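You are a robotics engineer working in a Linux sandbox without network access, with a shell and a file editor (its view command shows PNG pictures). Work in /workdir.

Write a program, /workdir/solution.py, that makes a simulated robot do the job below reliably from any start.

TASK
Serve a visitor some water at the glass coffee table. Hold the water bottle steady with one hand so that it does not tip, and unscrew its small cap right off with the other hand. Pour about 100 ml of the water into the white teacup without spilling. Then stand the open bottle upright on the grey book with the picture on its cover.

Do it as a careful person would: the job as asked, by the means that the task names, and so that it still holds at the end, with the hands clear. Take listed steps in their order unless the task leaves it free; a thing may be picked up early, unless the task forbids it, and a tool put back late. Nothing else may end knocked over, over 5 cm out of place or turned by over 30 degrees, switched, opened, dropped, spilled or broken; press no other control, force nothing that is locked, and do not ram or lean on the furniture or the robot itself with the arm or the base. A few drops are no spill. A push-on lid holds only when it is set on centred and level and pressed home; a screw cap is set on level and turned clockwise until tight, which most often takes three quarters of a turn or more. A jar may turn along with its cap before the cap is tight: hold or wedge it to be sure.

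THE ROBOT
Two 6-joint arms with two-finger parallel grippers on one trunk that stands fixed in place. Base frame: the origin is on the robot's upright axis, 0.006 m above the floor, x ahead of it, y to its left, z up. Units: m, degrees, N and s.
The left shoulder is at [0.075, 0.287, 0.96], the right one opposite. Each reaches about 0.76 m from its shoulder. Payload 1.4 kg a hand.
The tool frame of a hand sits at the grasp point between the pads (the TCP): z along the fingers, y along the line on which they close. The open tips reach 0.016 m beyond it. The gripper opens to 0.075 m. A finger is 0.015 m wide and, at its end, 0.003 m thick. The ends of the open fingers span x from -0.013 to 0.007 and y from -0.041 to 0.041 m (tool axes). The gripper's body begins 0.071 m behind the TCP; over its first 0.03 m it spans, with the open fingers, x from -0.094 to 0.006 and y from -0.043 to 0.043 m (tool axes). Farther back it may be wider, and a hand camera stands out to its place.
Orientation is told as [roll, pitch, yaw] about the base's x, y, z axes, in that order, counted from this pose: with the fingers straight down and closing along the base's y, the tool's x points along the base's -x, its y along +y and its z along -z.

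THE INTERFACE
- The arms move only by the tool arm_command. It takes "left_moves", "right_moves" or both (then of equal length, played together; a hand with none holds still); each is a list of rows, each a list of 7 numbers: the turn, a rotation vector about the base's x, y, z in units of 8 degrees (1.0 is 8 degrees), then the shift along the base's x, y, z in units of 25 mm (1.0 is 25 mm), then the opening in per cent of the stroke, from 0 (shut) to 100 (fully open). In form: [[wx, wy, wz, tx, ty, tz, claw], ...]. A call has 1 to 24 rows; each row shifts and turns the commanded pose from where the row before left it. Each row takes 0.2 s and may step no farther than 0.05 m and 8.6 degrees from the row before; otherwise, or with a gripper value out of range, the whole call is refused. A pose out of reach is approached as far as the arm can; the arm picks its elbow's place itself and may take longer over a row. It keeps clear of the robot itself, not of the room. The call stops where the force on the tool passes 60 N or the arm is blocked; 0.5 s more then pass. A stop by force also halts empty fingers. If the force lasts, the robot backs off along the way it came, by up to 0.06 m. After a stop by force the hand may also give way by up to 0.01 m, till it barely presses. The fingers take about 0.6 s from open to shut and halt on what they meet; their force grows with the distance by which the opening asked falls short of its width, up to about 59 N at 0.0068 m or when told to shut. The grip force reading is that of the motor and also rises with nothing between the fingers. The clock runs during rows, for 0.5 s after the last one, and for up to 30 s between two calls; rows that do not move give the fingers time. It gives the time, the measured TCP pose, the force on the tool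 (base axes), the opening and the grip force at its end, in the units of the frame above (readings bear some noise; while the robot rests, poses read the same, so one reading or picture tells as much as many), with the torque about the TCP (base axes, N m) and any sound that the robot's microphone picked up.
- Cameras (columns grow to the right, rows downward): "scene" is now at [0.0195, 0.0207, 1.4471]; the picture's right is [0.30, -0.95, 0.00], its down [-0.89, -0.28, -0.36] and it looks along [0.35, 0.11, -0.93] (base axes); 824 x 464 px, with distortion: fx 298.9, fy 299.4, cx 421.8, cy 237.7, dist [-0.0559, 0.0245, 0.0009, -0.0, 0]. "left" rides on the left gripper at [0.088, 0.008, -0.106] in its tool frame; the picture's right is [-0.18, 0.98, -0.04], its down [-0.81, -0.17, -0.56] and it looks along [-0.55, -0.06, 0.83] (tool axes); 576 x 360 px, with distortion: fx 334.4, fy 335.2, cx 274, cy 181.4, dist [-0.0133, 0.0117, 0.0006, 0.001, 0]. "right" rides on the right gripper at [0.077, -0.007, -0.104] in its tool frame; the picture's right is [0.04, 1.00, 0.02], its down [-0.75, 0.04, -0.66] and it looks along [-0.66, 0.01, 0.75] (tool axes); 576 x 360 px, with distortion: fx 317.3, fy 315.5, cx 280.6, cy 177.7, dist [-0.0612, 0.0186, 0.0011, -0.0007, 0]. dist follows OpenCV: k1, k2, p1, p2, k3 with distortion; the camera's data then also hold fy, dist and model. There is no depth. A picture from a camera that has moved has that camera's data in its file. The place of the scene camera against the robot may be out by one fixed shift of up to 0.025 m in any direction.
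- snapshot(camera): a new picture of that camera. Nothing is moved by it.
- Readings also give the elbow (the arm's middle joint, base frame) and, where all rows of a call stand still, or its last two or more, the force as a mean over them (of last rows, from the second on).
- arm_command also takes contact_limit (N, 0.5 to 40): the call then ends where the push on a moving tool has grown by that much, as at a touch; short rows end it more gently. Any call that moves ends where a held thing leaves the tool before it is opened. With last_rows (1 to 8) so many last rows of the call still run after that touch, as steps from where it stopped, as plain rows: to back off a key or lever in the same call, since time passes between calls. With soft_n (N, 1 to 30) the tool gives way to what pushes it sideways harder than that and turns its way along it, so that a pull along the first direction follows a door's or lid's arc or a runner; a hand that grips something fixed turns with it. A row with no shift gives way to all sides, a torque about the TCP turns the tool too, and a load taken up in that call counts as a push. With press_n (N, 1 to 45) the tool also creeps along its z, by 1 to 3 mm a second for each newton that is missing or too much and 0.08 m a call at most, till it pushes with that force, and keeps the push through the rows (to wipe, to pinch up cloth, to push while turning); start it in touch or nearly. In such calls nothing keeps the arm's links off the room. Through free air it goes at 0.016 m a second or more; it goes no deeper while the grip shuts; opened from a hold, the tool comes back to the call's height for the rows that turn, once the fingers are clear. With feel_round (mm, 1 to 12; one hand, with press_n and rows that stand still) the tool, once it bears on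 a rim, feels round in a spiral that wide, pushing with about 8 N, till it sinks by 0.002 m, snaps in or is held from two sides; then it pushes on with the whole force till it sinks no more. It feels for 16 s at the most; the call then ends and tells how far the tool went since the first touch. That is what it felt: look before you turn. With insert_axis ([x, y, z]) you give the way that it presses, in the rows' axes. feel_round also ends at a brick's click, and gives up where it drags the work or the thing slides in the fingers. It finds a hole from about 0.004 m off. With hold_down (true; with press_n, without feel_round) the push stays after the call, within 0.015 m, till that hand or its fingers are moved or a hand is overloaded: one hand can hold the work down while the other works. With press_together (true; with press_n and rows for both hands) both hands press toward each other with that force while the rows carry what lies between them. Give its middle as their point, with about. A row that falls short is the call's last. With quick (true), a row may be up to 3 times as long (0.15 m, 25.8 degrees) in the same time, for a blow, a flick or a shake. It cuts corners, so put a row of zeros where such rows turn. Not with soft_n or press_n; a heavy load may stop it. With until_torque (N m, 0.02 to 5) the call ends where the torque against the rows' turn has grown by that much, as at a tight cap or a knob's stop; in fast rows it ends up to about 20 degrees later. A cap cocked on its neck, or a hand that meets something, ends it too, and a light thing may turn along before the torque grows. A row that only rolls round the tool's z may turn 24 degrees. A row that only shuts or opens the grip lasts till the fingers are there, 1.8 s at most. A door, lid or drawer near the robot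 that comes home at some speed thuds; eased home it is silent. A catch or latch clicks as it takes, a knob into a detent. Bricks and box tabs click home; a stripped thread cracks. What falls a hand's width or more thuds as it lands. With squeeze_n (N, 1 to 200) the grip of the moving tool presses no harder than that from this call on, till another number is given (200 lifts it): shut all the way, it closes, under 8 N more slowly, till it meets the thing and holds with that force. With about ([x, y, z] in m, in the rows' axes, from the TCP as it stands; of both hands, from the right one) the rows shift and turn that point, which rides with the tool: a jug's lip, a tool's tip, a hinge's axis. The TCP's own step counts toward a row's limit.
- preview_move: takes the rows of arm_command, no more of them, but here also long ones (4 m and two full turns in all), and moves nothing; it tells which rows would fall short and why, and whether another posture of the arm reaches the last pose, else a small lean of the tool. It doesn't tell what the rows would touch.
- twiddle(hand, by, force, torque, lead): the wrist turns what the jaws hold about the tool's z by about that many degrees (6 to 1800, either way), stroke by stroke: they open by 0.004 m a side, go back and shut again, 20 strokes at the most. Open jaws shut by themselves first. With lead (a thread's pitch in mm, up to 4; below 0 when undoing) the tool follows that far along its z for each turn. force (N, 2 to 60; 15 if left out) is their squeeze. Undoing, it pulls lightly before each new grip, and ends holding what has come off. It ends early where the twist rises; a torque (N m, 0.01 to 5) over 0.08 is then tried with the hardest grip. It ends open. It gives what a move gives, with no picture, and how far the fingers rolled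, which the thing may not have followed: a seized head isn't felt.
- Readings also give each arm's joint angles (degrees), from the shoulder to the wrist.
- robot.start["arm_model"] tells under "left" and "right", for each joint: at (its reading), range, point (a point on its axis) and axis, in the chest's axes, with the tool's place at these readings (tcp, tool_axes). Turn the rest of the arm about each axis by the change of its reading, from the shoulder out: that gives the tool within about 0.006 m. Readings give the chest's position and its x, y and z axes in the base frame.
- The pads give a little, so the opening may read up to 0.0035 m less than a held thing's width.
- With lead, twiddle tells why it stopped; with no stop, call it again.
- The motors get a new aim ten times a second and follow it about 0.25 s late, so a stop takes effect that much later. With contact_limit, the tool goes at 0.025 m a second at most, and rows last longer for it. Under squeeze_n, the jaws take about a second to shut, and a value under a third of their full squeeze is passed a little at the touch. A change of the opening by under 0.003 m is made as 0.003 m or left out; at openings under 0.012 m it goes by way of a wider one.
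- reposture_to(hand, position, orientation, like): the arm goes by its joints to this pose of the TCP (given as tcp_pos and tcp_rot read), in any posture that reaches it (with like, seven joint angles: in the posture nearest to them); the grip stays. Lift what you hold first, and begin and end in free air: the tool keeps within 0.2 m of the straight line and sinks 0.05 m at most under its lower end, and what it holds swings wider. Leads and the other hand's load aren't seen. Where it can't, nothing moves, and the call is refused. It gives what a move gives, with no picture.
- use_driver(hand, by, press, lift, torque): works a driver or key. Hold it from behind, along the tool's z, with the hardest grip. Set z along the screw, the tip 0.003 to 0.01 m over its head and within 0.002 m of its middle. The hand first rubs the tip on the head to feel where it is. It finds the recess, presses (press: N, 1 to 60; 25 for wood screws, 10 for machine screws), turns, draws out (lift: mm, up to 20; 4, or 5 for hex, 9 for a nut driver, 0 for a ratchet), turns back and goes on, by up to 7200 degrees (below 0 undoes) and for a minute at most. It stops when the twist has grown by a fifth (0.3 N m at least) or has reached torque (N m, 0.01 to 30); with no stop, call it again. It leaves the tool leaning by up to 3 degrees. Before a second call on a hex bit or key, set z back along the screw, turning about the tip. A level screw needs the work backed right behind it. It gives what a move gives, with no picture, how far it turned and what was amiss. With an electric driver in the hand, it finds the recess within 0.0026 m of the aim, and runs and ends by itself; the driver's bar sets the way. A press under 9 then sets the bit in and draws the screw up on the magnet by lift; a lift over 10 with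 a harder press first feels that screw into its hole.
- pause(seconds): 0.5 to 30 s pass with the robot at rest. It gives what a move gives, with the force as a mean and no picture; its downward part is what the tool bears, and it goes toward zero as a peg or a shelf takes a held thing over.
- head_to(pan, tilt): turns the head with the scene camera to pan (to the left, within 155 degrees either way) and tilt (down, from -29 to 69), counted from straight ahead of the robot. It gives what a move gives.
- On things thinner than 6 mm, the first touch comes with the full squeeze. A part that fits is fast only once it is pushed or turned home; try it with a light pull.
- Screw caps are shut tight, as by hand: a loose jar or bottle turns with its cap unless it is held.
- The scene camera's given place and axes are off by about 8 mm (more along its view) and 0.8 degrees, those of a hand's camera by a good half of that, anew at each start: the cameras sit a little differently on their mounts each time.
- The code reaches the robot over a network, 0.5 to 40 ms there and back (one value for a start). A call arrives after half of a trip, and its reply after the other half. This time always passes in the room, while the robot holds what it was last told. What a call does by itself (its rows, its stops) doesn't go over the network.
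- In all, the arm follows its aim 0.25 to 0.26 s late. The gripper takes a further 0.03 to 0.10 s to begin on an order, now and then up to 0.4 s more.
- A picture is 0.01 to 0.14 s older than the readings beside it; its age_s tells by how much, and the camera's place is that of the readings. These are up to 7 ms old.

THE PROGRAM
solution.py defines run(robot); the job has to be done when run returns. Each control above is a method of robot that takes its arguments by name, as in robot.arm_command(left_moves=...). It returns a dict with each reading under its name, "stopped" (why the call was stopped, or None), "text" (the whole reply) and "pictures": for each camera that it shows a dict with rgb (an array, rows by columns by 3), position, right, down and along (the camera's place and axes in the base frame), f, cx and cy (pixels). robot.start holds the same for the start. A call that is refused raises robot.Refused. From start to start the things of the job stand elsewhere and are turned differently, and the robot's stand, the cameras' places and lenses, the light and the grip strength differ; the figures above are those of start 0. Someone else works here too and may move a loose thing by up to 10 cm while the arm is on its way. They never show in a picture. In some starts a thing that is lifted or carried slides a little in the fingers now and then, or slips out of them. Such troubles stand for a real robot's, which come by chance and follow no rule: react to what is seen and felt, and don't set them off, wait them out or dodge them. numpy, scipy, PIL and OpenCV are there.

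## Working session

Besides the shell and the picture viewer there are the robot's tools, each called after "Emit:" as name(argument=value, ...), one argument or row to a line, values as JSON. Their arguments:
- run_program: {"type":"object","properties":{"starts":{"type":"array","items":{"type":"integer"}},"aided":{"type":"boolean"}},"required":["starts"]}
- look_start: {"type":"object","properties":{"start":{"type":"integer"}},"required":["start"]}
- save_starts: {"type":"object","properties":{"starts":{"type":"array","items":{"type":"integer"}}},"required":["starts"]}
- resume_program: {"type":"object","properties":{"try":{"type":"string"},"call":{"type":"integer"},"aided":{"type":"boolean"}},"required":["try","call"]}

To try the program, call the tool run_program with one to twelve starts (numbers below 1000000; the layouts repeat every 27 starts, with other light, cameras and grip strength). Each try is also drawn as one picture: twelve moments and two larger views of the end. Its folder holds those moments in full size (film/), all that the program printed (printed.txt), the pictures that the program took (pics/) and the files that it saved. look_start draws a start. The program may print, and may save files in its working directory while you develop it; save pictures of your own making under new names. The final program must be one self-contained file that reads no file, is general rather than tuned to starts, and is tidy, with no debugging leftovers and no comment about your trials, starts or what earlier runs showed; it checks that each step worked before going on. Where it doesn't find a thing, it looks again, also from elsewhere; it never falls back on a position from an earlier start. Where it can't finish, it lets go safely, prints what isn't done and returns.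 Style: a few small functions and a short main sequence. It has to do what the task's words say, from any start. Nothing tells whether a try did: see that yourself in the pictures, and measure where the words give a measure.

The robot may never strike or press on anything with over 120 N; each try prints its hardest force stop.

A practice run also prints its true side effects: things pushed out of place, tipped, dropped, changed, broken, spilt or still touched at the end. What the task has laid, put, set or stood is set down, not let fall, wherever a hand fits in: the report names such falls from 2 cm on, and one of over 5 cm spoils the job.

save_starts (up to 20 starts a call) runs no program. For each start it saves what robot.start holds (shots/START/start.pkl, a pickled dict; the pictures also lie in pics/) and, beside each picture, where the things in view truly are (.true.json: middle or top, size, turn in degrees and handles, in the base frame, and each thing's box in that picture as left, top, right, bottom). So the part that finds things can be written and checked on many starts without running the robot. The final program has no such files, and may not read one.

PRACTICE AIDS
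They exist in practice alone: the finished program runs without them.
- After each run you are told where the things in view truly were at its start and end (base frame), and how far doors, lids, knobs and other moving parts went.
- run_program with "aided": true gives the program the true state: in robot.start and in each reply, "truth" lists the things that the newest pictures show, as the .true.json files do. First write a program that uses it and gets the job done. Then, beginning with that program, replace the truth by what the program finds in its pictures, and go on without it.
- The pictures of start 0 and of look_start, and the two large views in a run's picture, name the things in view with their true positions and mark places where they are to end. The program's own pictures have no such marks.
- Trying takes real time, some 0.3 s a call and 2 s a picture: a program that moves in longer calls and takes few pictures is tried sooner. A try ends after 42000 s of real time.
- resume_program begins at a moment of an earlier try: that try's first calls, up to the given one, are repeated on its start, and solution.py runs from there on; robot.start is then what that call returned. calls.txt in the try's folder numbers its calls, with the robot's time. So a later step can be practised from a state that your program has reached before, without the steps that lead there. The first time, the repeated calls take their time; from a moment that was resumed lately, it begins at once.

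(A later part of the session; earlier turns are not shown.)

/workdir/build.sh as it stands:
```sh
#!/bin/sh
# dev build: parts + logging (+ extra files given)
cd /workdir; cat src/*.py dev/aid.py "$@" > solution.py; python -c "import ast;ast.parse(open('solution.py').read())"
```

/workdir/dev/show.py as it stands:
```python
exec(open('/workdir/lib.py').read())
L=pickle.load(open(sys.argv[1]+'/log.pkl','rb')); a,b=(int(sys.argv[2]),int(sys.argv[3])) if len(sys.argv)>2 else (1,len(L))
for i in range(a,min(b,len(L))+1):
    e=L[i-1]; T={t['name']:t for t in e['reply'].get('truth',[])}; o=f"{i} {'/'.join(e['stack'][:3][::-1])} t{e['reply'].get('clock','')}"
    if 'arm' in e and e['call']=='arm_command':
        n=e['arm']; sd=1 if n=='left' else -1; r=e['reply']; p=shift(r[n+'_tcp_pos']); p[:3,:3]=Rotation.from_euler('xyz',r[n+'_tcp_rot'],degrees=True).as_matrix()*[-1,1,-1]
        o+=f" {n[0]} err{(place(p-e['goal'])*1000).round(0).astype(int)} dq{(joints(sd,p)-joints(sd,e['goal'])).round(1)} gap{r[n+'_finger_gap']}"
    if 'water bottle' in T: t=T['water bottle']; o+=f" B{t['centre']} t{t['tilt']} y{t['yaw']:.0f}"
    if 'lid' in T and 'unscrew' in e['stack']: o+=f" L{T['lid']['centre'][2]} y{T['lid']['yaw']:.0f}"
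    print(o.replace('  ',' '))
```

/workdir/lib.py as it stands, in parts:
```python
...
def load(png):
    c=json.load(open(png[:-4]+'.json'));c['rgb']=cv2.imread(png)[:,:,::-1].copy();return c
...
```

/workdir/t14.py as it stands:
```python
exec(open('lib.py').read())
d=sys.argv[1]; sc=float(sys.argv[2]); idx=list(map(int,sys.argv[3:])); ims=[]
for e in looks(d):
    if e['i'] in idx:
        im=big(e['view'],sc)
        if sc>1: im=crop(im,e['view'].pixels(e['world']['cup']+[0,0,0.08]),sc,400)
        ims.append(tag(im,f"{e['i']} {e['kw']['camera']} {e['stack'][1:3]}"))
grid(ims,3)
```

View /workdir/v/a.png

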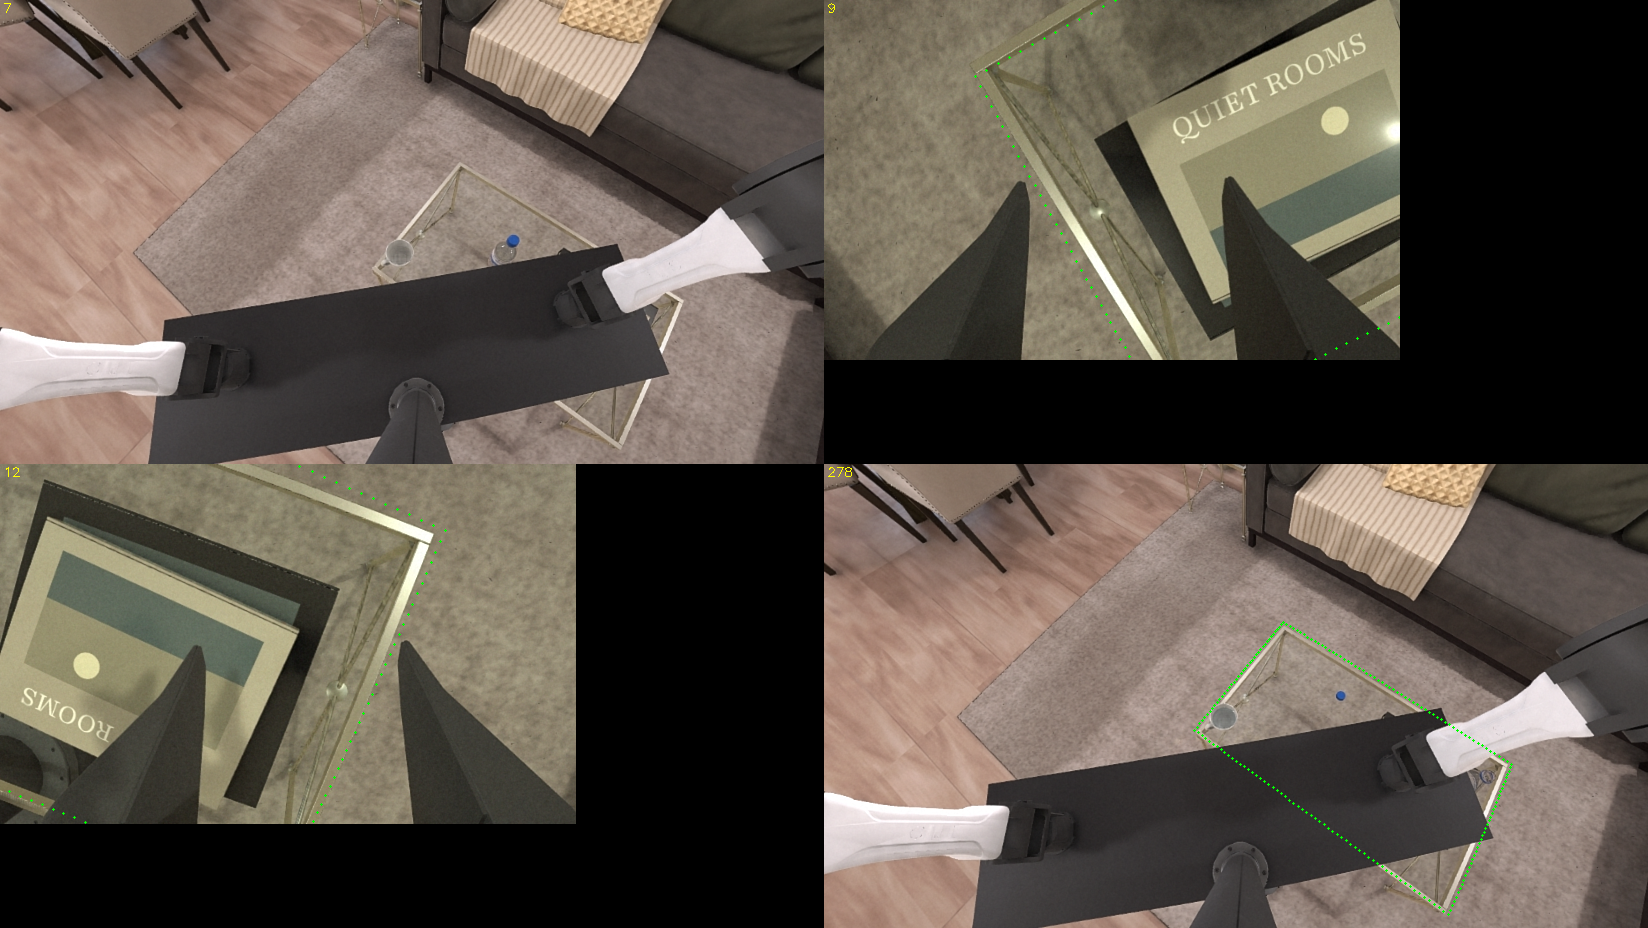

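```bash
cd /workdir && ./build.sh
```

```text
(no output)
```

Emit:
run_program(
  starts=[13,24,11,18,20,26],
  aided=true,
)

```text
start 13: the program ran to its end; ended at 640 s after 765 calls; force stops 0; side effects: none; picture: runs/029_start13/film.png
truly, at the start (base frame, m): water bottle middle [0.421, 0.181, 0.515], turned 129.0 degrees; teacup middle [0.507, 0.339, 0.44], turned -35.0 degrees; grey design book middle [0.594, -0.131, 0.461], turned 90.0 degrees; lid middle [0.421, 0.181, 0.619], turned 129.0 degrees; grey design book cover middle [0.593, -0.131, 0.471], turned to -0.0 degrees (shut 0.0, open 175.0)
truly, at the end (base frame, m): water bottle middle [0.561, -0.086, 0.579], turned -170.0 degrees; teacup middle [0.507, 0.339, 0.44], turned -35.0 degrees; grey design book middle [0.594, -0.131, 0.461], turned 90.0 degrees
truly, parts that move: grey design book cover turns from 0 (shut) to 175 (open) degrees: -0 at the start, -0 to -0 on the way, -0 at the end; black photo book cover turns from 0 (shut) to 175 (open) degrees: -0 at the start, -0 to -0 on the way, -0 at the end
Trouble while pouring the water: the cup does not fill
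The cup holds about 96 ml. All done.

start 24: the program ran to its end; ended at 424 s after 471 calls; force stops 0; side effects: none; picture: runs/029_start24/film.png
truly, at the start (base frame, m): water bottle middle [0.597, -0.136, 0.515], turned -134.0 degrees; teacup middle [0.626, 0.117, 0.44], turned -49.0 degrees; grey design book middle [0.654, -0.378, 0.463], turned -95.0 degrees; lid middle [0.597, -0.136, 0.619], turned -134.0 degrees; grey design book cover middle [0.656, -0.378, 0.474], turned to -0.0 degrees (shut 0.0, open 175.0); black photo book cover middle [0.637, -0.392, 0.449], turned to -0.0 degrees (shut 0.0, open 175.0); black photo book middle [0.635, -0.392, 0.43], turned -95.0 degrees
truly, at the end (base frame, m): water bottle middle [0.654, -0.387, 0.582], turned -136.0 degrees; teacup middle [0.626, 0.117, 0.44], turned -49.0 degrees; grey design book middle [0.654, -0.378, 0.463], turned -95.0 degrees
truly, parts that move: grey design book cover turns from 0 (shut) to 175 (open) degrees: -0 at the start, -0 to -0 on the way, -0 at the end; black photo book cover turns from 0 (shut) to 175 (open) degrees: -0 at the start, -0 to -0 on the way, -0 at the end
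The cup holds about 98 ml. All done.

start 11: the program ran to its end; ended at 612 s after 579 calls; force stops 0; side effects: none; picture: runs/029_start11/film.png
truly, at the start (base frame, m): water bottle middle [0.504, 0.102, 0.51], turned 70.0 degrees; teacup middle [0.448, 0.375, 0.435], turned 60.0 degrees; grey design book middle [0.545, -0.194, 0.456], turned 75.0 degrees; lid middle [0.504, 0.102, 0.614], turned 70.0 degrees; grey design book cover middle [0.543, -0.194, 0.467], turned to -0.0 degrees (shut 0.0, open 175.0); black photo book cover middle [0.552, -0.185, 0.442], turned to -0.0 degrees (shut 0.0, open 175.0); black photo book middle [0.551, -0.184, 0.424], turned -106.0 degrees
truly, at the end (base frame, m): water bottle middle [0.368, 0.049, 0.51], turned -18.0 degrees; teacup middle [0.448, 0.375, 0.435], turned 60.0 degrees; grey design book middle [0.545, -0.194, 0.456], turned 75.0 degrees
truly, parts that move: grey design book cover turns from 0 (shut) to 175 (open) degrees: -0 at the start, -0 to -0 on the way, -0 at the end; black photo book cover turns from 0 (shut) to 175 (open) degrees: -0 at the start, -0 to -0 on the way, -0 at the end
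Trouble while standing the bottle on the book: the hand has missed the bottle
Trouble while standing the bottle on the book: the right arm was stopped: stopped in row 2 (right hand): the held thing left the tool; the commanded pose is now the measured one
Trouble while standing the bottle on the book: the hand has missed the bottle
Trouble while standing the bottle on the book: the top of the bottle is not where it was
Trouble while standing the bottle on the book: the top of the bottle is not where it was
Trouble while standing the bottle on the book: the top of the bottle is not where it was
Trouble while standing the bottle on the book: the top of the bottle is not where it was
Trouble while standing the bottle on the book: the hand has missed the bottle
The cup holds about 101 ml. Not done: standing the bottle on the book

start 18: the program ran to its end; ended at 511 s after 537 calls; force stops 0; side effects: none; picture: runs/029_start18/film.png
truly, at the start (base frame, m): water bottle middle [0.517, -0.121, 0.518], turned -151.0 degrees; teacup middle [0.547, 0.101, 0.442], turned 23.0 degrees; grey design book middle [0.55, -0.404, 0.468], turned -23.0 degrees; lid middle [0.517, -0.121, 0.621], turned -151.0 degrees; grey design book cover middle [0.551, -0.402, 0.479], turned to -0.0 degrees (shut 0.0, open 175.0); black photo book cover middle [0.572, -0.409, 0.453], turned to -0.0 degrees (shut 0.0, open 175.0); black photo book middle [0.573, -0.407, 0.433], turned 158.0 degrees; glass coffee table middle [0.587, -0.23, 0.21], turned -93.0 degrees
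truly, at the end (base frame, m): water bottle middle [0.546, -0.407, 0.587], turned -141.0 degrees; teacup middle [0.547, 0.101, 0.442], turned 23.0 degrees; grey design book middle [0.55, -0.404, 0.468], turned -23.0 degrees
truly, parts that move: grey design book cover turns from 0 (shut) to 175 (open) degrees: -0 at the start, -0 to -0 on the way, -0 at the end; black photo book cover turns from 0 (shut) to 175 (open) degrees: -0 at the start, -0 to -0 on the way, -0 at the end
Trouble while opening the bottle: the bottle has slipped in the hand
The cup holds about 100 ml. All done.

start 20: the program ran to its end; ended at 416 s after 471 calls; force stops 0; side effects: none; picture: runs/029_start20/film.png
truly, at the start (base frame, m): water bottle middle [0.502, 0.05, 0.512], turned -67.0 degrees; teacup middle [0.401, 0.187, 0.436], turned -126.0 degrees; grey design book middle [0.515, -0.276, 0.455], turned -152.0 degrees; lid middle [0.502, 0.05, 0.615], turned -67.0 degrees; grey design book cover middle [0.516, -0.278, 0.465], turned to -0.0 degrees (shut 0.0, open 175.0); black photo book cover middle [0.534, -0.273, 0.442], turned to -0.0 degrees (shut 0.0, open 175.0); black photo book middle [0.535, -0.274, 0.425], turned 31.0 degrees; glass coffee table middle [0.515, -0.075, 0.204], turned -89.0 degrees
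truly, at the end (base frame, m): water bottle middle [0.519, -0.293, 0.573], turned -71.0 degrees; teacup middle [0.401, 0.187, 0.436], turned -126.0 degrees; grey design book middle [0.515, -0.276, 0.455], turned -152.0 degrees
truly, parts that move: grey design book cover turns from 0 (shut) to 175 (open) degrees: -0 at the start, -0 to -0 on the way, -0 at the end; black photo book cover turns from 0 (shut) to 175 (open) degrees: -0 at the start, -0 to -0 on the way, -0 at the end
The cup holds about 104 ml. All done.

start 26: the program ran to its end; ended at 474 s after 512 calls; force stops 0; side effects: none; picture: runs/029_start26/film.png
truly, at the start (base frame, m): water bottle middle [0.532, 0.028, 0.522], turned 72.0 degrees; teacup middle [0.599, 0.167, 0.446], turned -94.0 degrees; grey design book middle [0.568, -0.328, 0.468], turned 128.0 degrees; lid middle [0.532, 0.028, 0.625], turned 72.0 degrees; grey design book cover middle [0.567, -0.329, 0.478], turned to -0.0 degrees (shut 0.0, open 175.0); black photo book cover middle [0.569, -0.319, 0.454], turned to -0.0 degrees (shut 0.0, open 175.0); black photo book middle [0.567, -0.32, 0.435], turned -58.0 degrees; glass coffee table middle [0.587, -0.163, 0.214], turned -94.0 degrees
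truly, at the end (base frame, m): water bottle middle [0.58, -0.35, 0.586], turned 70.0 degrees; teacup middle [0.599, 0.167, 0.446], turned -94.0 degrees; grey design book middle [0.568, -0.328, 0.468], turned 128.0 degrees
truly, parts that move: grey design book cover turns from 0 (shut) to 175 (open) degrees: -0 at the start, -0 to -0 on the way, -0 at the end; black photo book cover turns from 0 (shut) to 175 (open) degrees: -0 at the start, -0 to -0 on the way, -0 at the end
Trouble while pouring the water: the bottle has slipped in the hand
The cup holds about 99 ml. All done.
```

```bash
cd /workdir; sed -n '/calm/,$p' runs/029_start11/notes.txt | cut -c1-200 | head -70
```

```text
350 calm 100.9103
359 hold 0.57 [1.2] [1.1]
359 plan pass the bottle from hand to hand 0.948 [  0.3666   0.0538 -87.3876  82.7747]
364 hold 0.55 [4.] [3.6]
364 slipped [-0.0013 -0.0003  0.0752] 24.4408
389 hold 0.58 [1.7] [2.8]
389 set down [0.3743 0.0462 0.3989] [ 0.0077 -0.0076 -0.0024] 2.0062
395 label fit 0.65 [-2.4 -4.8 -2.6] [-0.2  5.1]
397 plan take the bottle 0.9135 [81.3005]
407 book 0.4506 [ 0.3962 -0.3399  0.4663]
407 rim fit 0.59 [0.433  0.3455 0.4898]
407 rim fit 0.43 [ 0.6553 -0.1288  0.3349]
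407 rim fit 0.34 [0.431  0.0479 0.3738]
410 label fit 0.57 [-14.1  -0.8   8.2] [-0.5  3. ]
413 label fit 0.6 [-1.9 -0.2  2. ] [ 0.1 -2.2]
416 label fit 0.55 [ 1.2  2.3 -0.4] [-0.1 -0.7]
419 TROUBLE standing the bottle on the book the hand has missed the bottle
425 label fit 0.49 [-3.7 -0.5  1.6] [ 0.8 -2.7]
433 open bottle 0.5777 [ 0.002 -0.008  0.   ]
433 book 0.797 [ 0.5402 -0.1959  0.4663]
433 rim fit 0.61 [0.4328 0.3453 0.4898]
433 rim fit 0.39 [0.4334 0.0483 0.3534]
433 rim fit 0.39 [ 0.5829 -0.4383  0.3349]
433 plan take the bottle 0.7529 [79.7841]
439 book 0.4732 [ 0.3482 -0.2379  0.4663]
439 rim fit 0.59 [0.4237 0.3408 0.5085]
439 rim fit 0.35 [0.4054 0.0455 0.432 ]
439 rim fit 0.41 [ 0.5838 -0.4383  0.3349]
442 label fit 0.53 [-24.5  -0.1  17. ] [-0.3 -2.8]
445 label fit 0.56 [-0.9 -2.3 -0.4] [ 0.5 -1.3]
448 label fit 0.55 [1.3 2.4 0.3] [-0.  -1.6]
451 !! stopped in row 2 (right hand): the held thing left the tool; the commanded pose is now the measured one ['stopped in row 2 (right hand): the held thing left the tool; the commanded pose is now 
451 TROUBLE standing the bottle on the book the right arm was stopped: stopped in row 2 (right hand): the held thing left the tool; the commanded pose is now the measured one
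459 label fit 0.45 [15.4 -1.8 -3.2] [0.3 1. ]
467 open bottle 0.5663 [ 0.002 -0.026  0.   ]
467 book 0.7947 [ 0.5402 -0.1959  0.4663]
467 rim fit 0.6 [0.4327 0.3452 0.4898]
467 rim fit 0.42 [0.438  0.0489 0.3478]
467 rim fit 0.39 [ 0.5856 -0.4385  0.3349]
467 plan take the bottle 0.7466 [78.7132]
473 book 0.4585 [ 0.3962 -0.3339  0.4663]
473 rim fit 0.61 [0.4328 0.3454 0.4898]
473 rim fit 0.45 [0.4278 0.0486 0.3748]
473 rim fit 0.49 [ 0.5828 -0.4383  0.3349]
476 label fit 0.48 [-22.3   1.4  21. ] [0.5 0.1]
479 label fit 0.45 [-4.6 -2.8  3.9] [-1.4 -1.1]
482 label fit 0.45 [-0.1  2.4  1.2] [ 0.  -1.2]
485 TROUBLE standing the bottle on the book the hand has missed the bottle
491 label fit 0.45 [ 7.8 -2.1 -9.6] [0.9 3.3]
499 open bottle 0.6129 [ 0.002 -0.032  0.   ]
499 book 0.7925 [ 0.5402 -0.1959  0.4663]
499 rim fit 0.59 [0.433  0.3454 0.4898]
499 rim fit 0.5 [0.4278 0.0485 0.3748]
499 rim fit 0.38 [ 0.5837 -0.4383  0.3349]
499 plan take the bottle 0.7268 [78.3229]
504 TROUBLE standing the bottle on the book the top of the bottle is not where it was
510 open bottle 0.5446 [-0.002  0.     0.   ]
510 book 0.794 [ 0.5402 -0.1959  0.4663]
510 rim fit 0.59 [0.4329 0.3454 0.4898]
510 rim fit 0.5 [0.4303 0.0485 0.3685]
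510 rim fit 0.39 [ 0.5842 -0.4385  0.3349]
510 plan take the bottle 0.7384 [78.9779]
515 TROUBLE standing the bottle on the book the top of the bottle is not where it was
521 open bottle 0.5795 [0.002 0.002 0.   ]
521 book 0.7944 [ 0.5402 -0.1959  0.4663]
521 rim fit 0.59 [0.4329 0.3454 0.4898]
521 rim fit 0.47 [0.4288 0.0481 0.3749]
521 rim fit 0.38 [ 0.584  -0.4385  0.3349]
521 plan take the bottle 0.7414 [78.3544]
526 TROUBLE standing the bottle on the book the top of the bottle is not where it was
```

```bash
cd /workdir && grep -v " aim " runs/029_start13/notes.txt | sed -n '/plan pour/,$p' | awk '/water/{w=$3" "$4;next} /tilt/{printf "%s:%s/%.0f(%s) ",$1,$3,$4,w;next} {print ""; print}' | cut -c1-1500 | grep -v '^$' | head -60
```

```text
211 plan pour into the cup 0.9268 [-63.5156  -1.6753  29.4951  47.8948   0.3753  67.2656]
216 hold 0.72 [0.7] [0.9]
223 hold 0.72 [0.5] [1.]
228 rim fit 0.96 [0.4824 0.3337 0.4578]
231 cup moved [-0.0112 -0.0114  0.    ]
233 plan look from the side 0.9446 [ 81.355   30.0199   0.3711 -20.9771]
236 rim fit 0.66 [0.4932 0.3322 0.4615]
236 rim fit 0.29 [0.4453 0.3826 0.4881]
236 rim fit 0.28 [0.4122 0.3528 0.4564]
243 rim fit 0.94 [0.4833 0.3351 0.458 ]
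247 aimed [-0.0101 -0.0068  0.0133]
250:58/0(0.011 2) 253:59/0(0.009 2) 256:60/0(0.011 2) 259:61/0(0.011 2) 262:62/0(0.011 2) 265:63/0(0.011 2) 268:64/0(0.011 2) 271:65/0(0.011 2) 274:66/0(0.013 2) 277:67/0(0.011 2) 280:68/0(0.011 2) 283:69/0(0.011 2) 286:70/0(0.01 2) 289:71/0(0.013 2) 292:72/0(0.012 2) 295:73/0(0.011 2) 298:74/0(0.018 2) 301:75/0(0.021 2) 304:76/5(0.029 5) 307:77/8(0.037 8) 310:77.4/15(0.042 15) 313:77.4/19(0.044 18) 316:77.8/22(0.048 22) 319:78.2/25(0.045 26) 322:78.6/25(0.046 23) 325:79.0/31(0.044 30) 328:79.0/39(0.045 38) 331:79.0/42(0.049 41) 334:79.4/45(0.047 44) 337:79.8/47(0.049 46) 340:80.2/47(0.039 44) 343:80.6/64(0.048 64) 346:80.1/64(0.051 62) 349:80.5/70(0.052 70) 352:80.5/71(0.053 70) 355:80.9/72(0.048 72) 358:81.3/77(0.048 77) 361:81.3/77(0.05 75) 364:81.7/90(0.051 89) 
368 calm 88.5694
371:79.7/89(0.062 89) 374:80.1/89(0.061 89) 377:80.5/90(0.06 89) 380:80.9/96(0.064 96) 
384 calm 89.8231
387:78.9/90(0.057 89) 390:79.3/90(0.058 89) 393:79.7/90(0.059 89) 396:80.1/90(0.059 89) 399:80.5/97(0.064 96) 
403 calm 90.1834
406:78.5/90(0.059 89) 409:78.9/90(0.057 89) 412:79.3/90(0.059 91) 415:79.7/91(0.06 91) 418:80.1/91(0.057 89) 421:80.5/91(0.058 91) 424:80.9/91(0.06 91) 427:81.3/98(0.063 98) 
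431 calm 91.3924
495 label fit 0.63 [  8.8  -2.4 -17.5] [-2.1  6.3]
501 open bottle 0.6559 [-0.002  0.01   0.   ]
501 book 0.8605 [ 0.5825 -0.1413  0.4877]
501 rim fit 0.9 [0.4772 0.3327 0.5123]
501 plan take the bottle 0.9299 [-30.1649]
505 book 0.8684 [ 0.5825 -0.1413  0.4877]
505 rim fit 0.87 [0.4743 0.3303 0.5187]
508 label fit 0.66 [-10.4   2.    3.3] [5.1 0.8]
513 label fit 0.68 [-1.1 -4.8  1.4] [ 5.5 -0.8]
516 label fit 0.64 [ 1.5 -1.5  1.2] [ 5.6 -1.6]
520 held [0.3986 0.4507 0.4187] [ 0.0008 -0.0001  0.0741] 0.0602 25.3
520 scene error [ 0.     0.    -0.004]
521 book 0.8676 [ 0.5825 -0.1413  0.4837]
521 rim fit 0.85 [0.4759 0.3314 0.5117]
521 plan pour into the cup 0.9376 [-38.9568   0.3668  87.5341  47.8884   0.3733 -63.9767]
526 hold 0.78 [1.] [4.4]
526 slipped [ 0.0008 -0.0004  0.0785] 21.8636
529 hold 0.81 [0.6] [0.5]
534 rim fit 0.95 [0.4914 0.3332 0.4654]
537 cup moved [ 0.0019 -0.0125  0.    ]
539 plan look from the side 0.9585 [33.6581 30.6532  0.3656 20.0909]
542 rim fit 0.66 [0.4872 0.329  0.462 ]
542 rim fit 0.38 [0.5023 0.4239 0.493 ]
542 rim fit 0.3 [0.5863 0.3022 0.4726]
549 rim fit 0.95 [0.4927 0.3356 0.464 ]
553 aimed [-0.005  -0.0092  0.004 ]
556:58/94(0.06 94) 559:58.4/94(0.061 94) 562:58.8/94(0.06 94) 565:59.2/94(0.059 93) 568:59.6/94(0.06 94) 571:60.0/94(0.06 94) 574:60.4/94(0.06 93) 577:60.8/94(0.061 94) 580:61.2/94(0.061 93) 583:61.6/94(0.059 94) 586:62.0/94(0.061 93) 589:62.4/94(0.06 94) 592:62.8/94(0.06 94) 595:63.2/94(0.061 93) 598:63.6/94(0.057 94) 601:64.0/94(0.06 93) 604:64.4/94(0.058 94) 607:64.8/94(0.06 94) 610:65.2/94(0.059 93) 613:65.6/94(0.061 94) 616:66.0/94(0.059 94) 619:66.4/94(0.061 93) 622:66.8/95(0.06 94) 625:67.2/95(0.06 94) 628:67.6/95(0.059 94) 631:68.0/95(0.06 94) 634:68.4/95(0.061 94) 637:68.8/95(0.059 94) 640:69.2/95(0.06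 94) 643:69.6/95(0.061 93) 646:70.0/95(0.059 94) 649:70.4/95(0.059 94) 652:70.8/95(0.06 94) 655:71.2/95(0.059 93) 658:71.6/95(0.058 94) 661:72.0/95(0.06 93) 664:72.4/95(0.06 94) 667:72.8/95(0.06 94) 670:73.2/95(0.059 93) 673:73.6/95(0.06 94) 676:74.0/95(0.057 94) 679:74.4/95(0.06 94) 682:74.8/95(0.059 94) 685:75.2/95(0.06 94) 688:75.6/95(0.06 94) 691:76.0/95(0.059 94) 694:76.4/95(0.061 94) 697:76.8/95(0.058 94) 700:77.2/95(0.06 93) 703:77.6/95(0.06 94) 706:78.0/95(0.061 94) 709:78.4/95(0.06 93) 712:78.8/95(0.057 93) 715:79.2/102(0.066 101) 
719 calm 95.8208
728 hold 0.81 [0.4] [0.6]
729 book 0.8705 [ 0.5825 -0.1413  0.4837]
729 rim fit 0.87 [0.4754 0.3311 0.5123]
729 plan reach the book 0.5797 [  0.0468   0.0272 -41.7175]
734 book 0.5816 [ 0.5765 -0.1533  0.4837]
734 rim fit 0.33 [ 0.3488 -0.3636  0.4609]
734 rim fit 0.39 [ 0.4861 -0.3484  0.4957]
734 rim fit 0.34 [ 0.8282 -0.1468  0.3708]
734 plan reach the book 0.5528 [  0.0548   0.0238 -42.9955]
737 hold 0.72 [1.9] [12.5]
737 slipped [-0.0013 -0.0013  0.0907] 23.725
752 hold 0.72 [0.1] [0.4]
752 set down [ 0.5501 -0.1041  0.4931] [ 0.003  -0.0028  0.0139] 0.4163
```

```bash
cd /workdir && python dev/show.py runs/029_start11 410 425 | grep -v "send t B"; python dev/show.py runs/029_start11 446 460 | grep -v "send t B"; grep held runs/029*/notes.txt; python - <<'E'
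import pickle
L=pickle.load(open('runs/029_start11/log.pkl','rb'))
for i,e in enumerate(L):
    if 'fingers' in e['stack'] and 'take' in e['stack']: print(i+1,e['arm'],e['reply'][e['arm']+'_finger_gap'],e['reply'][e['arm']+'_grasp_force'],e['reply'][e['arm']+'_tcp_pos'],e['reply'][e['arm']+'_tcp_rot'],e['eye'],e['world']['bottle'])
E
python t14.py runs/029_start11 1 406 410 413 416 448 504
```

```text
410 approach/sight/look t B[0.37, 0.05, 0.51] t0 y-13
412 line/follow/send t377.6 r err[ 0 -2 -2] dq[-0.1 0.3 -0. -0.2 0.2 -0.1] gap0.075 B[0.37, 0.05, 0.51] t0 y-13
413 approach/sight/look t B[0.37, 0.05, 0.51] t0 y-13
415 line/follow/send t378.9 r err[ 1 -1 -1] dq[-0.2 -0.1 -0.  0.4 0.1 -0.1] gap0.075 B[0.37, 0.05, 0.51] t0 y-13
416 approach/sight/look t B[0.37, 0.05, 0.51] t0 y-13
418 line/follow/send t380.6 r err[ 0 -1 -1] dq[-0.1 -0.1 0.3 0.1 -0. -0.3] gap0.075 B[0.37, 0.05, 0.51] t0 y-13
419 take/fingers/send t382.6 r err[ 0 -1 0] dq[-0.1 0.1 -0.1 0. -0.1 -0. ] gap0.0548 B[0.371, 0.05, 0.51] t0 y-13
420 let_go/fingers/send t384.1 r err[ 0 -1 0] dq[-0.1 0.1 -0. -0. -0.  0.2] gap0.0748 B[0.371, 0.05, 0.51] t0 y-13
422 line/follow/send t386.3 r err[-3 -1 -2] dq[ 0.1 0.3 0.1 -0.1 -0.  0.2] gap0.0748 B[0.369, 0.049, 0.51] t0 y-16
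424 line/follow/send t388.6 r err[-3 -1 -2] dq[-0.  0.3 0. -0.1 -0.4 -0. ] gap0.0748 B[0.369, 0.049, 0.51] t0 y-16
425 let_go/sight/look t B[0.369, 0.049, 0.51] t0 y-16
447 line/follow/send t420.9 r err[1 0 0] dq[-0.  0.1 -0.3 -0.2 0. -0.1] gap0.0748 B[0.369, 0.049, 0.51] t0 y-16
448 approach/sight/look t B[0.369, 0.049, 0.51] t0 y-16
450 line/follow/send t422.6 r err[2 0 0] dq[-0.1 -0.1 -0.2 0.3 0.1 -0.2] gap0.0748 B[0.369, 0.049, 0.51] t0 y-16
451 take/fingers/send t424.3 r err[1 0 0] dq[-0.1 0.2 -0.5 -0.1 -0.2 0. ] gap0.0552 B[0.37, 0.049, 0.51] t0 y-16
453 travel/follow/send t425.9 l err[0 0 1] dq[-0.1 -0. -0.2 0.1 -0.2 -0. ] gap0.0748 B[0.37, 0.049, 0.51] t0 y-16
454 let_go/fingers/send t427.4 r err[1 0 0] dq[-0. -0.  0. -0.  0.1 -0. ] gap0.0748 B[0.37, 0.049, 0.51] t0 y-16
456 line/follow/send t429.6 r err[-4 0 -1] dq[ 0.2 0.2 0.4 -0.5 -0.  0.2] gap0.0748 B[0.37, 0.049, 0.51] t0 y-16
458 line/follow/send t431.9 r err[-2 0 -1] dq[ 0.  0.2 0.1 -0.1 -0.2 -0.1] gap0.0748 B[0.37, 0.049, 0.51] t0 y-16
459 let_go/sight/look t B[0.37, 0.049, 0.51] t0 y-16
runs/029_start11/notes.txt:29 held [0.5006 0.1001 0.4011] [0.0004 0.     0.0724] 0.0563 14.7
runs/029_start11/notes.txt:92 held [ 0.35   -0.0682  0.4013] [0.0002 0.     0.0723] 0.0559 10.1
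runs/029_start11/notes.txt:451 !! stopped in row 2 (right hand): the held thing left the tool; the commanded pose is now the measured one ['stopped in row 2 (right hand): the held thing left the tool; the commanded pose is now the measured one']
runs/029_start11/notes.txt:451 TROUBLE standing the bottle on the book the right arm was stopped: stopped in row 2 (right hand): the held thing left the tool; the commanded pose is now the measured one
runs/029_start13/notes.txt:35 held [0.4079 0.1678 0.4131] [ 0.0006 -0.      0.0726] 0.0619 23.8
runs/029_start13/notes.txt:111 held [0.386  0.0021 0.4227] [-0.0002 -0.      0.0736] 0.0609 25.6
runs/029_start13/notes.txt:520 held [0.3986 0.4507 0.4187] [ 0.0008 -0.0001  0.0741] 0.0602 25.3
runs/029_start18/notes.txt:31 held [ 0.5186 -0.1239  0.407 ] [-0.0013  0.      0.0717] 0.0568 19.4
runs/029_start18/notes.txt:86 held [ 0.5257 -0.1168  0.407 ] [0.0005 0.     0.0716] 0.0578 21.3
runs/029_start18/notes.txt:147 held [0.4398 0.0133 0.4069] [0.0003 0.     0.0741] 0.0578 21.7
runs/029_start18/notes.txt:487 held [ 0.4651 -0.037   0.4067] [0.0011 0.     0.0719] 0.0571 21.2
runs/029_start20/notes.txt:31 held [0.4922 0.0387 0.4252] [ 0.0004 -0.      0.0743] 0.0612 21.7
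runs/029_start20/notes.txt:96 held [ 0.3414 -0.1169  0.4142] [-0.0002 -0.0001  0.0737] 0.0614 21.7
runs/029_start20/notes.txt:425 held [0.5002 0.0183 0.4   ] [ 0.0026 -0.0001  0.0753] 0.0595 22.1
runs/029_start24/notes.txt:83 held [ 0.4805 -0.0396  0.4213] [-0.0005  0.      0.0736] 0.0595 23.1
runs/029_start24/notes.txt:417 held [ 0.5369 -0.0099  0.3935] [-0.001   0.      0.0822] 0.0609 23.1
runs/029_start26/notes.txt:91 held [ 0.4528 -0.0315  0.4224] [ 0.0002 -0.      0.0737] 0.0581 21.9
runs/029_start26/notes.txt:231 held [ 0.4588 -0.0351  0.4261] [ 0.0004 -0.      0.0737] 0.0581 23.8
runs/029_start26/notes.txt:462 held [0.5016 0.0213 0.4047] [0.001  0.     0.0735] 0.0583 23.4
28 left 0.0563 14.7 [0.501, 0.1002, 0.4735] [7.3, -66.1, 3.7] (array([-0.00102518, -0.00254785, -0.00175929]), np.float32(0.8873637)) [0.50057759 0.10024841 0.40113386]
91 left 0.0559 10.1 [0.35, -0.0684, 0.4736] [2.9, -67.6, -107.2] (array([-0.00102518, -0.00254785, -0.00175929]), np.float32(0.8873637)) [ 0.34869413 -0.06785827  0.40129655]
419 right 0.0548 17.5 [0.367, 0.0525, 0.4812] [-0.2, -68.0, 81.5] (array([-0.00728149, -0.00218755,  0.00424918]), np.float32(0.96355593)) [0.36683843 0.05312281 0.40858622]
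451 right 0.0552 0.1 [0.367, 0.0551, 0.4824] [-0.2, -69.7, 80.0] (array([-0.00728149, -0.00218755,  0.00424918]), np.float32(0.96355593)) [0.36570865 0.05450794 0.40930899]
485 right 0.0559 0.1 [0.3677, 0.0639, 0.4861] [0.0, -68.4, 78.5] (array([-0.006917  , -0.00237731,  0.00392373]), np.float32(0.97386926)) [0.36766421 0.06620985 0.41316684]
567 right 0.055 0.8 [0.3674, 0.0653, 0.4863] [-0.5, -69.2, 78.8] (array([-0.006917  , -0.00237731,  0.00392373]), np.float32(0.97386926)) [0.36680266 0.06563094 0.41268896]
```

View /workdir/v/a.png

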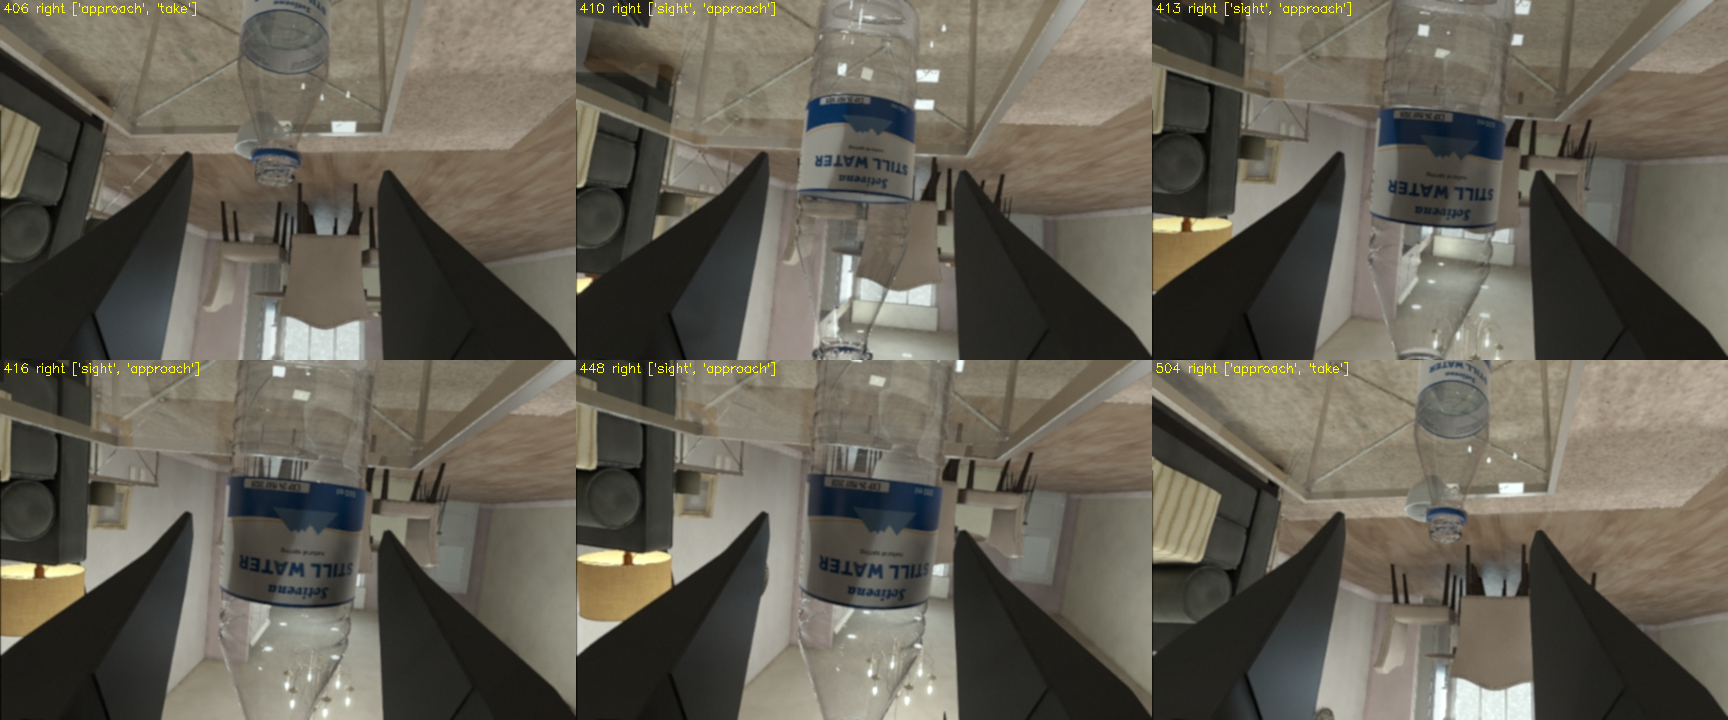

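```bash
cd /workdir && python - <<'E'
import pickle,glob
for d in sorted(glob.glob('runs/02[3-9]*')):
    try: L=pickle.load(open(d+'/log.pkl','rb'))
    except: continue
    o=[];sz=None
    for i,e in enumerate(L):
        for t in e['reply'].get('truth',[]):
            if t['name']=='water bottle' and sz is None: sz=t['size']
        if 'fingers' in e['stack'] and ('take' in e['stack']): o.append(f"{e['arm'][0]}{e['reply'][e['arm']+'_finger_gap']*1e3:.1f}/{e['reply'][e['arm']+'_grasp_force']:.0f}")
    c=[f"{e['arm'][0]}{e['reply'][e['arm']+'_finger_gap']*1e3:.1f}" for e in L if 'fingers' in e['stack'] and 'pinch_cap' in e['stack']]
    p=[f"{e['reply'][e['arm']+'_finger_gap']*1e3:.1f}/{e['reply'][e['arm']+'_grasp_force']:.0f}" for e in L if 'tip' in e['stack'] and e['call']=='arm_command']
    print(d[5:],sz,*o,'cap',*c[:2],'pour',*p[:1],*p[-1:])
E
grep -rn -i "buckl" runs/*/printed.txt runs/*/calls.txt runs/*/notes.txt | head; ls dev
```

```text
023_start3 [0.064, 0.064, 0.213] l57.3/8 cap pour
023_start30 [0.064, 0.064, 0.213] l57.6/8 cap pour
024_start1 [0.064, 0.064, 0.213] l61.9/21 l61.2/21 l60.3/23 l60.3/22 l60.3/23 l60.3/22 l60.5/22 l61.4/21 cap pour
024_start12 [0.064, 0.064, 0.213] l57.2/22 r57.6/21 cap pour
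024_start16 [0.064, 0.064, 0.213] r60.3/21 l61.0/23 r59.8/22 cap pour
024_start3 [0.064, 0.064, 0.213] l55.4/14 cap pour
024_start4 [0.064, 0.064, 0.213] l60.2/20 l60.5/21 r60.2/20 cap pour
024_start9 [0.064, 0.064, 0.213] r55.3/11 r55.1/13 r55.2/16 r55.4/16 r55.4/14 cap pour
025_start0 [0.064, 0.064, 0.213] l57.0/17 l56.6/14 r56.3/16 cap r30.6 r30.6 pour 57.0/17 56.5/15
025_start17 [0.064, 0.064, 0.213] r56.7/19 r57.0/21 cap l30.8 l30.8 pour 56.7/20 56.7/20
025_start2 [0.064, 0.064, 0.213] cap pour
025_start21 [0.064, 0.064, 0.213] l56.2/8 l55.8/10 r55.1/7 r55.1/8 cap l31.0 r29.5 pour 55.8/10 55.8/9
025_start5 [0.064, 0.064, 0.213] l59.7/23 r58.0/23 cap r31.1 r29.9 pour 59.7/23 59.7/24
025_start9 [0.064, 0.064, 0.213] r55.8/9 r55.8/10 r56.4/16 r56.3/15 r56.3/11 cap l30.7 l30.8 pour 55.9/9 55.9/9
026_start0 [0.064, 0.064, 0.213] l56.5/18 r56.5/14 cap r30.4 r30.6 pour 56.5/18 56.3/18
026_start17 [0.064, 0.064, 0.213] r57.4/22 r57.7/22 r58.4/22 cap l30.4 l30.4 pour 57.7/20 57.7/21
026_start2 [0.064, 0.064, 0.213] l58.2/21 r56.8/19 cap r30.4 r30.8 pour 58.1/20 58.1/20
026_start23 [0.064, 0.064, 0.213] r61.6/21 l61.9/21 r60.0/22 r60.4/22 cap r30.4 r30.8 pour 61.6/20 59.7/22
026_start24 [0.064, 0.064, 0.213] l60.5/22 cap r29.7 r30.4 pour 60.5/23 60.5/22
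026_start6 [0.064, 0.064, 0.213] cap l30.6 r31.1 pour
027_start6 [0.064, 0.064, 0.213] cap pour
028_start13 [0.064, 0.064, 0.213] l61.9/23 l61.5/24 cap r30.6 r30.6 pour 60.9/21 60.9/21
028_start15 [0.064, 0.064, 0.213] l56.0/17 r56.5/17 cap r30.0 r29.5 pour 56.3/13 56.0/12
028_start17 [0.064, 0.064, 0.213] r57.7/22 r57.7/22 cap l30.8 l30.4 pour 57.0/22 57.0/20
028_start23 [0.064, 0.064, 0.213] r61.9/22 l61.9/22 r59.7/22 cap r30.4 r30.4 pour 61.9/21 61.9/21
028_start24 [0.064, 0.064, 0.213] l59.2/22 cap r30.1 r30.8 pour 59.2/23 59.2/22
028_start6 [0.064, 0.064, 0.213] l56.1/15 cap l30.6 r30.6 pour 55.9/15 55.9/14
029_start11 [0.064, 0.064, 0.213] l56.3/15 l55.9/10 r54.8/18 r55.2/0 r55.9/0 r55.0/1 cap r30.1 r30.4 pour 55.7/9 55.7/9
029_start13 [0.064, 0.064, 0.213] l61.9/24 l60.9/26 l60.2/25 cap r30.6 r30.6 pour 60.9/24 59.8/24
029_start18 [0.064, 0.064, 0.213] r56.8/19 r57.8/21 l57.8/22 r57.1/21 cap r30.4 r29.8 pour 57.8/21 56.9/20
029_start20 [0.064, 0.064, 0.213] l61.2/22 l61.4/22 r59.5/22 cap r31.0 r30.6 pour 61.4/22 61.4/21
029_start24 [0.064, 0.064, 0.213] l59.5/23 r60.9/23 cap r29.7 r30.8 pour 59.5/22 59.2/22
029_start26 [0.064, 0.064, 0.213] l58.1/22 l58.1/24 r58.3/23 cap l30.1 r30.8 pour 57.4/21 57.0/19
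aid.py
cam.py
e1.py
e10.py
e2.py
e3.py
e4.py
e5.py
e6.py
e7.py
e8.py
e9.py
kin.py
layouts.pkl
layouts.py
mot.py
moved.py
near.py
necks.pkl
settles.py
short.py
show.py
slip.py
sub.py
twist.py
x_far.py
x_low.py
x_pre.py
x_sq.py
```

```bash
cd /workdir && cat dev/x_sq.py; grep -l "x_sq\|squeeze test\|def sq" runs/*/solution.py | head; python - <<'E'
import pickle
L=pickle.load(open('runs/029_start11/log.pkl','rb'))
for i in (91,419,420,451,453,485,567):
    e=L[i-1]; print(i,e['kw'].get('squeeze_n'),[l for l in e['reply']['text'].split('\n') if 'gap' in l or 'grasp' in l or not l.startswith(('left_','right_','chest','head'))], [t for t in e['reply']['truth'] if t['name']=='water bottle'])
print([(i+1,e['reply']['left_finger_gap'],e['reply']['left_grasp_force']) for i,e in enumerate(L[:392]) if e['call']=='arm_command' and i>88][::8])
E
```

```text
BOTTLE_SQUEEZE=10
def _run(robot):
    job=Job(robot); job.survey(); job.grasp()
    holder, arm = job.holder, job.holder.other
    yaws = job.plan_uncapping(holder, True, [yaw_of(holder.goal)] * 2)[0][3] + STROKE
    cap = job.bottle + [0, 0, CAP_MIDDLE]
    job.travel(arm, standing(*cap, yaws[0]) @ shift([-0.02, 0, 0.055]) @ PINCH)
    cap = find_top(arm.look(), cap); arm.claw = 70
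    arm.line(up(0.025) @ standing(*cap, yaws[0]) @ PINCH)
    def T(): 
        T={t['name']:t for t in arm.reply['truth']}; return round(T['water bottle']['yaw']),round(T['lid']['yaw'])
    for k in range(2):
        cap = job.centre_on_cap(arm, cap, yaws[0]); poses = standing(*cap, yaws) @ PINCH
        arm.fingers(0,30); o=[]
        for i in range(0,20,2):
            arm.follow(poses[i:i+3]); o.append(f"{T()} {arm.reading('torque')[2]} {holder.reading('finger_gap')*1e3:.1f};")
        print(*o); arm.fingers(70); arm.follow(poses[::-1], 0.17)
    o=[]
    for s in (11,12,13,14,15,16,17,18,19,20,21,22):
        gap=holder.fingers(0,s); o.append(f"{s}:{gap*1e3:.1f}/{holder.reading('grasp_force'):.0f}")
    print(*o)
91 25 ['clock: 104.5', 'left_finger_gap: 0.0559', 'left_grasp_force: 10.1', 'right_finger_gap: 0.075', 'right_grasp_force: 0.0', "left joints allow a turn about the tool's z of: [70.0, -50.0]"] [{'name': 'water bottle', 'centre': [0.348, -0.062, 0.51], 'size': [0.064, 0.064, 0.213], 'yaw': -26.0, 'tilt': 0, 'foot_top_z': [0.404, 0.617]}]
419 25 ['clock: 382.6', 'left_finger_gap: 0.0748', 'left_grasp_force: 0.2', 'right_finger_gap: 0.0548', 'right_grasp_force: 17.5', "right joints allow a turn about the tool's z of: [70.0, -70.0]"] [{'name': 'water bottle', 'centre': [0.371, 0.05, 0.51], 'size': [0.064, 0.064, 0.213], 'yaw': -13.0, 'tilt': 0, 'foot_top_z': [0.404, 0.617]}]
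420 25 ['clock: 384.1', 'left_finger_gap: 0.0748', 'left_grasp_force: 0.1', 'right_finger_gap: 0.0748', 'right_grasp_force: 0.0', "right joints allow a turn about the tool's z of: [70.0, -70.0]"] [{'name': 'water bottle', 'centre': [0.371, 0.05, 0.51], 'size': [0.064, 0.064, 0.213], 'yaw': -13.0, 'tilt': 0, 'foot_top_z': [0.404, 0.617]}]
451 25 ['clock: 424.3', 'left_finger_gap: 0.0748', 'left_grasp_force: 0.1', 'right_finger_gap: 0.0552', 'right_grasp_force: 0.1', "right joints allow a turn about the tool's z of: [70.0, -70.0]", 'stopped in row 2 (right hand): the held thing left the tool; the commanded pose is now the measured one'] [{'name': 'water bottle', 'centre': [0.37, 0.049, 0.51], 'size': [0.064, 0.064, 0.213], 'yaw': -16.0, 'tilt': 0, 'foot_top_z': [0.404, 0.617]}]
453 None ['clock: 425.9', 'left_finger_gap: 0.0748', 'left_grasp_force: 0.2', 'right_finger_gap: 0.0548', 'right_grasp_force: 1.6', "left joints allow a turn about the tool's z of: [120.0, -120.0]"] [{'name': 'water bottle', 'centre': [0.37, 0.049, 0.51], 'size': [0.064, 0.064, 0.213], 'yaw': -16.0, 'tilt': 0, 'foot_top_z': [0.404, 0.617]}]
485 25 ['clock: 468.0', 'left_finger_gap: 0.0748', 'left_grasp_force: 0.0', 'right_finger_gap: 0.0559', 'right_grasp_force: 0.1', "right joints allow a turn about the tool's z of: [70.0, -80.0]"] [{'name': 'water bottle', 'centre': [0.369, 0.05, 0.51], 'size': [0.064, 0.064, 0.213], 'yaw': -16.0, 'tilt': 0, 'foot_top_z': [0.404, 0.617]}]
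567 25 ['clock: 594.8', 'left_finger_gap: 0.0748', 'left_grasp_force: 0.2', 'right_finger_gap: 0.055', 'right_grasp_force: 0.8', "right joints allow a turn about the tool's z of: [70.0, -70.0]"] [{'name': 'water bottle', 'centre': [0.369, 0.05, 0.51], 'size': [0.064, 0.064, 0.213], 'yaw': -17.0, 'tilt': 0, 'foot_top_z': [0.404, 0.617]}]
[(90, 0.075, 0.0), (112, 0.0559, 9.8), (129, 0.0559, 9.1), (146, 0.0559, 9.7), (161, 0.0559, 9.3), (177, 0.0559, 8.8), (193, 0.0559, 9.7), (214, 0.0557, 9.3), (240, 0.0557, 8.8), (264, 0.0559, 9.2), (288, 0.0559, 9.3), (312, 0.0557, 9.1), (336, 0.0557, 9.1), (358, 0.0557, 8.8), (376, 0.0557, 9.2), (392, 0.0748, 0.2)]
```

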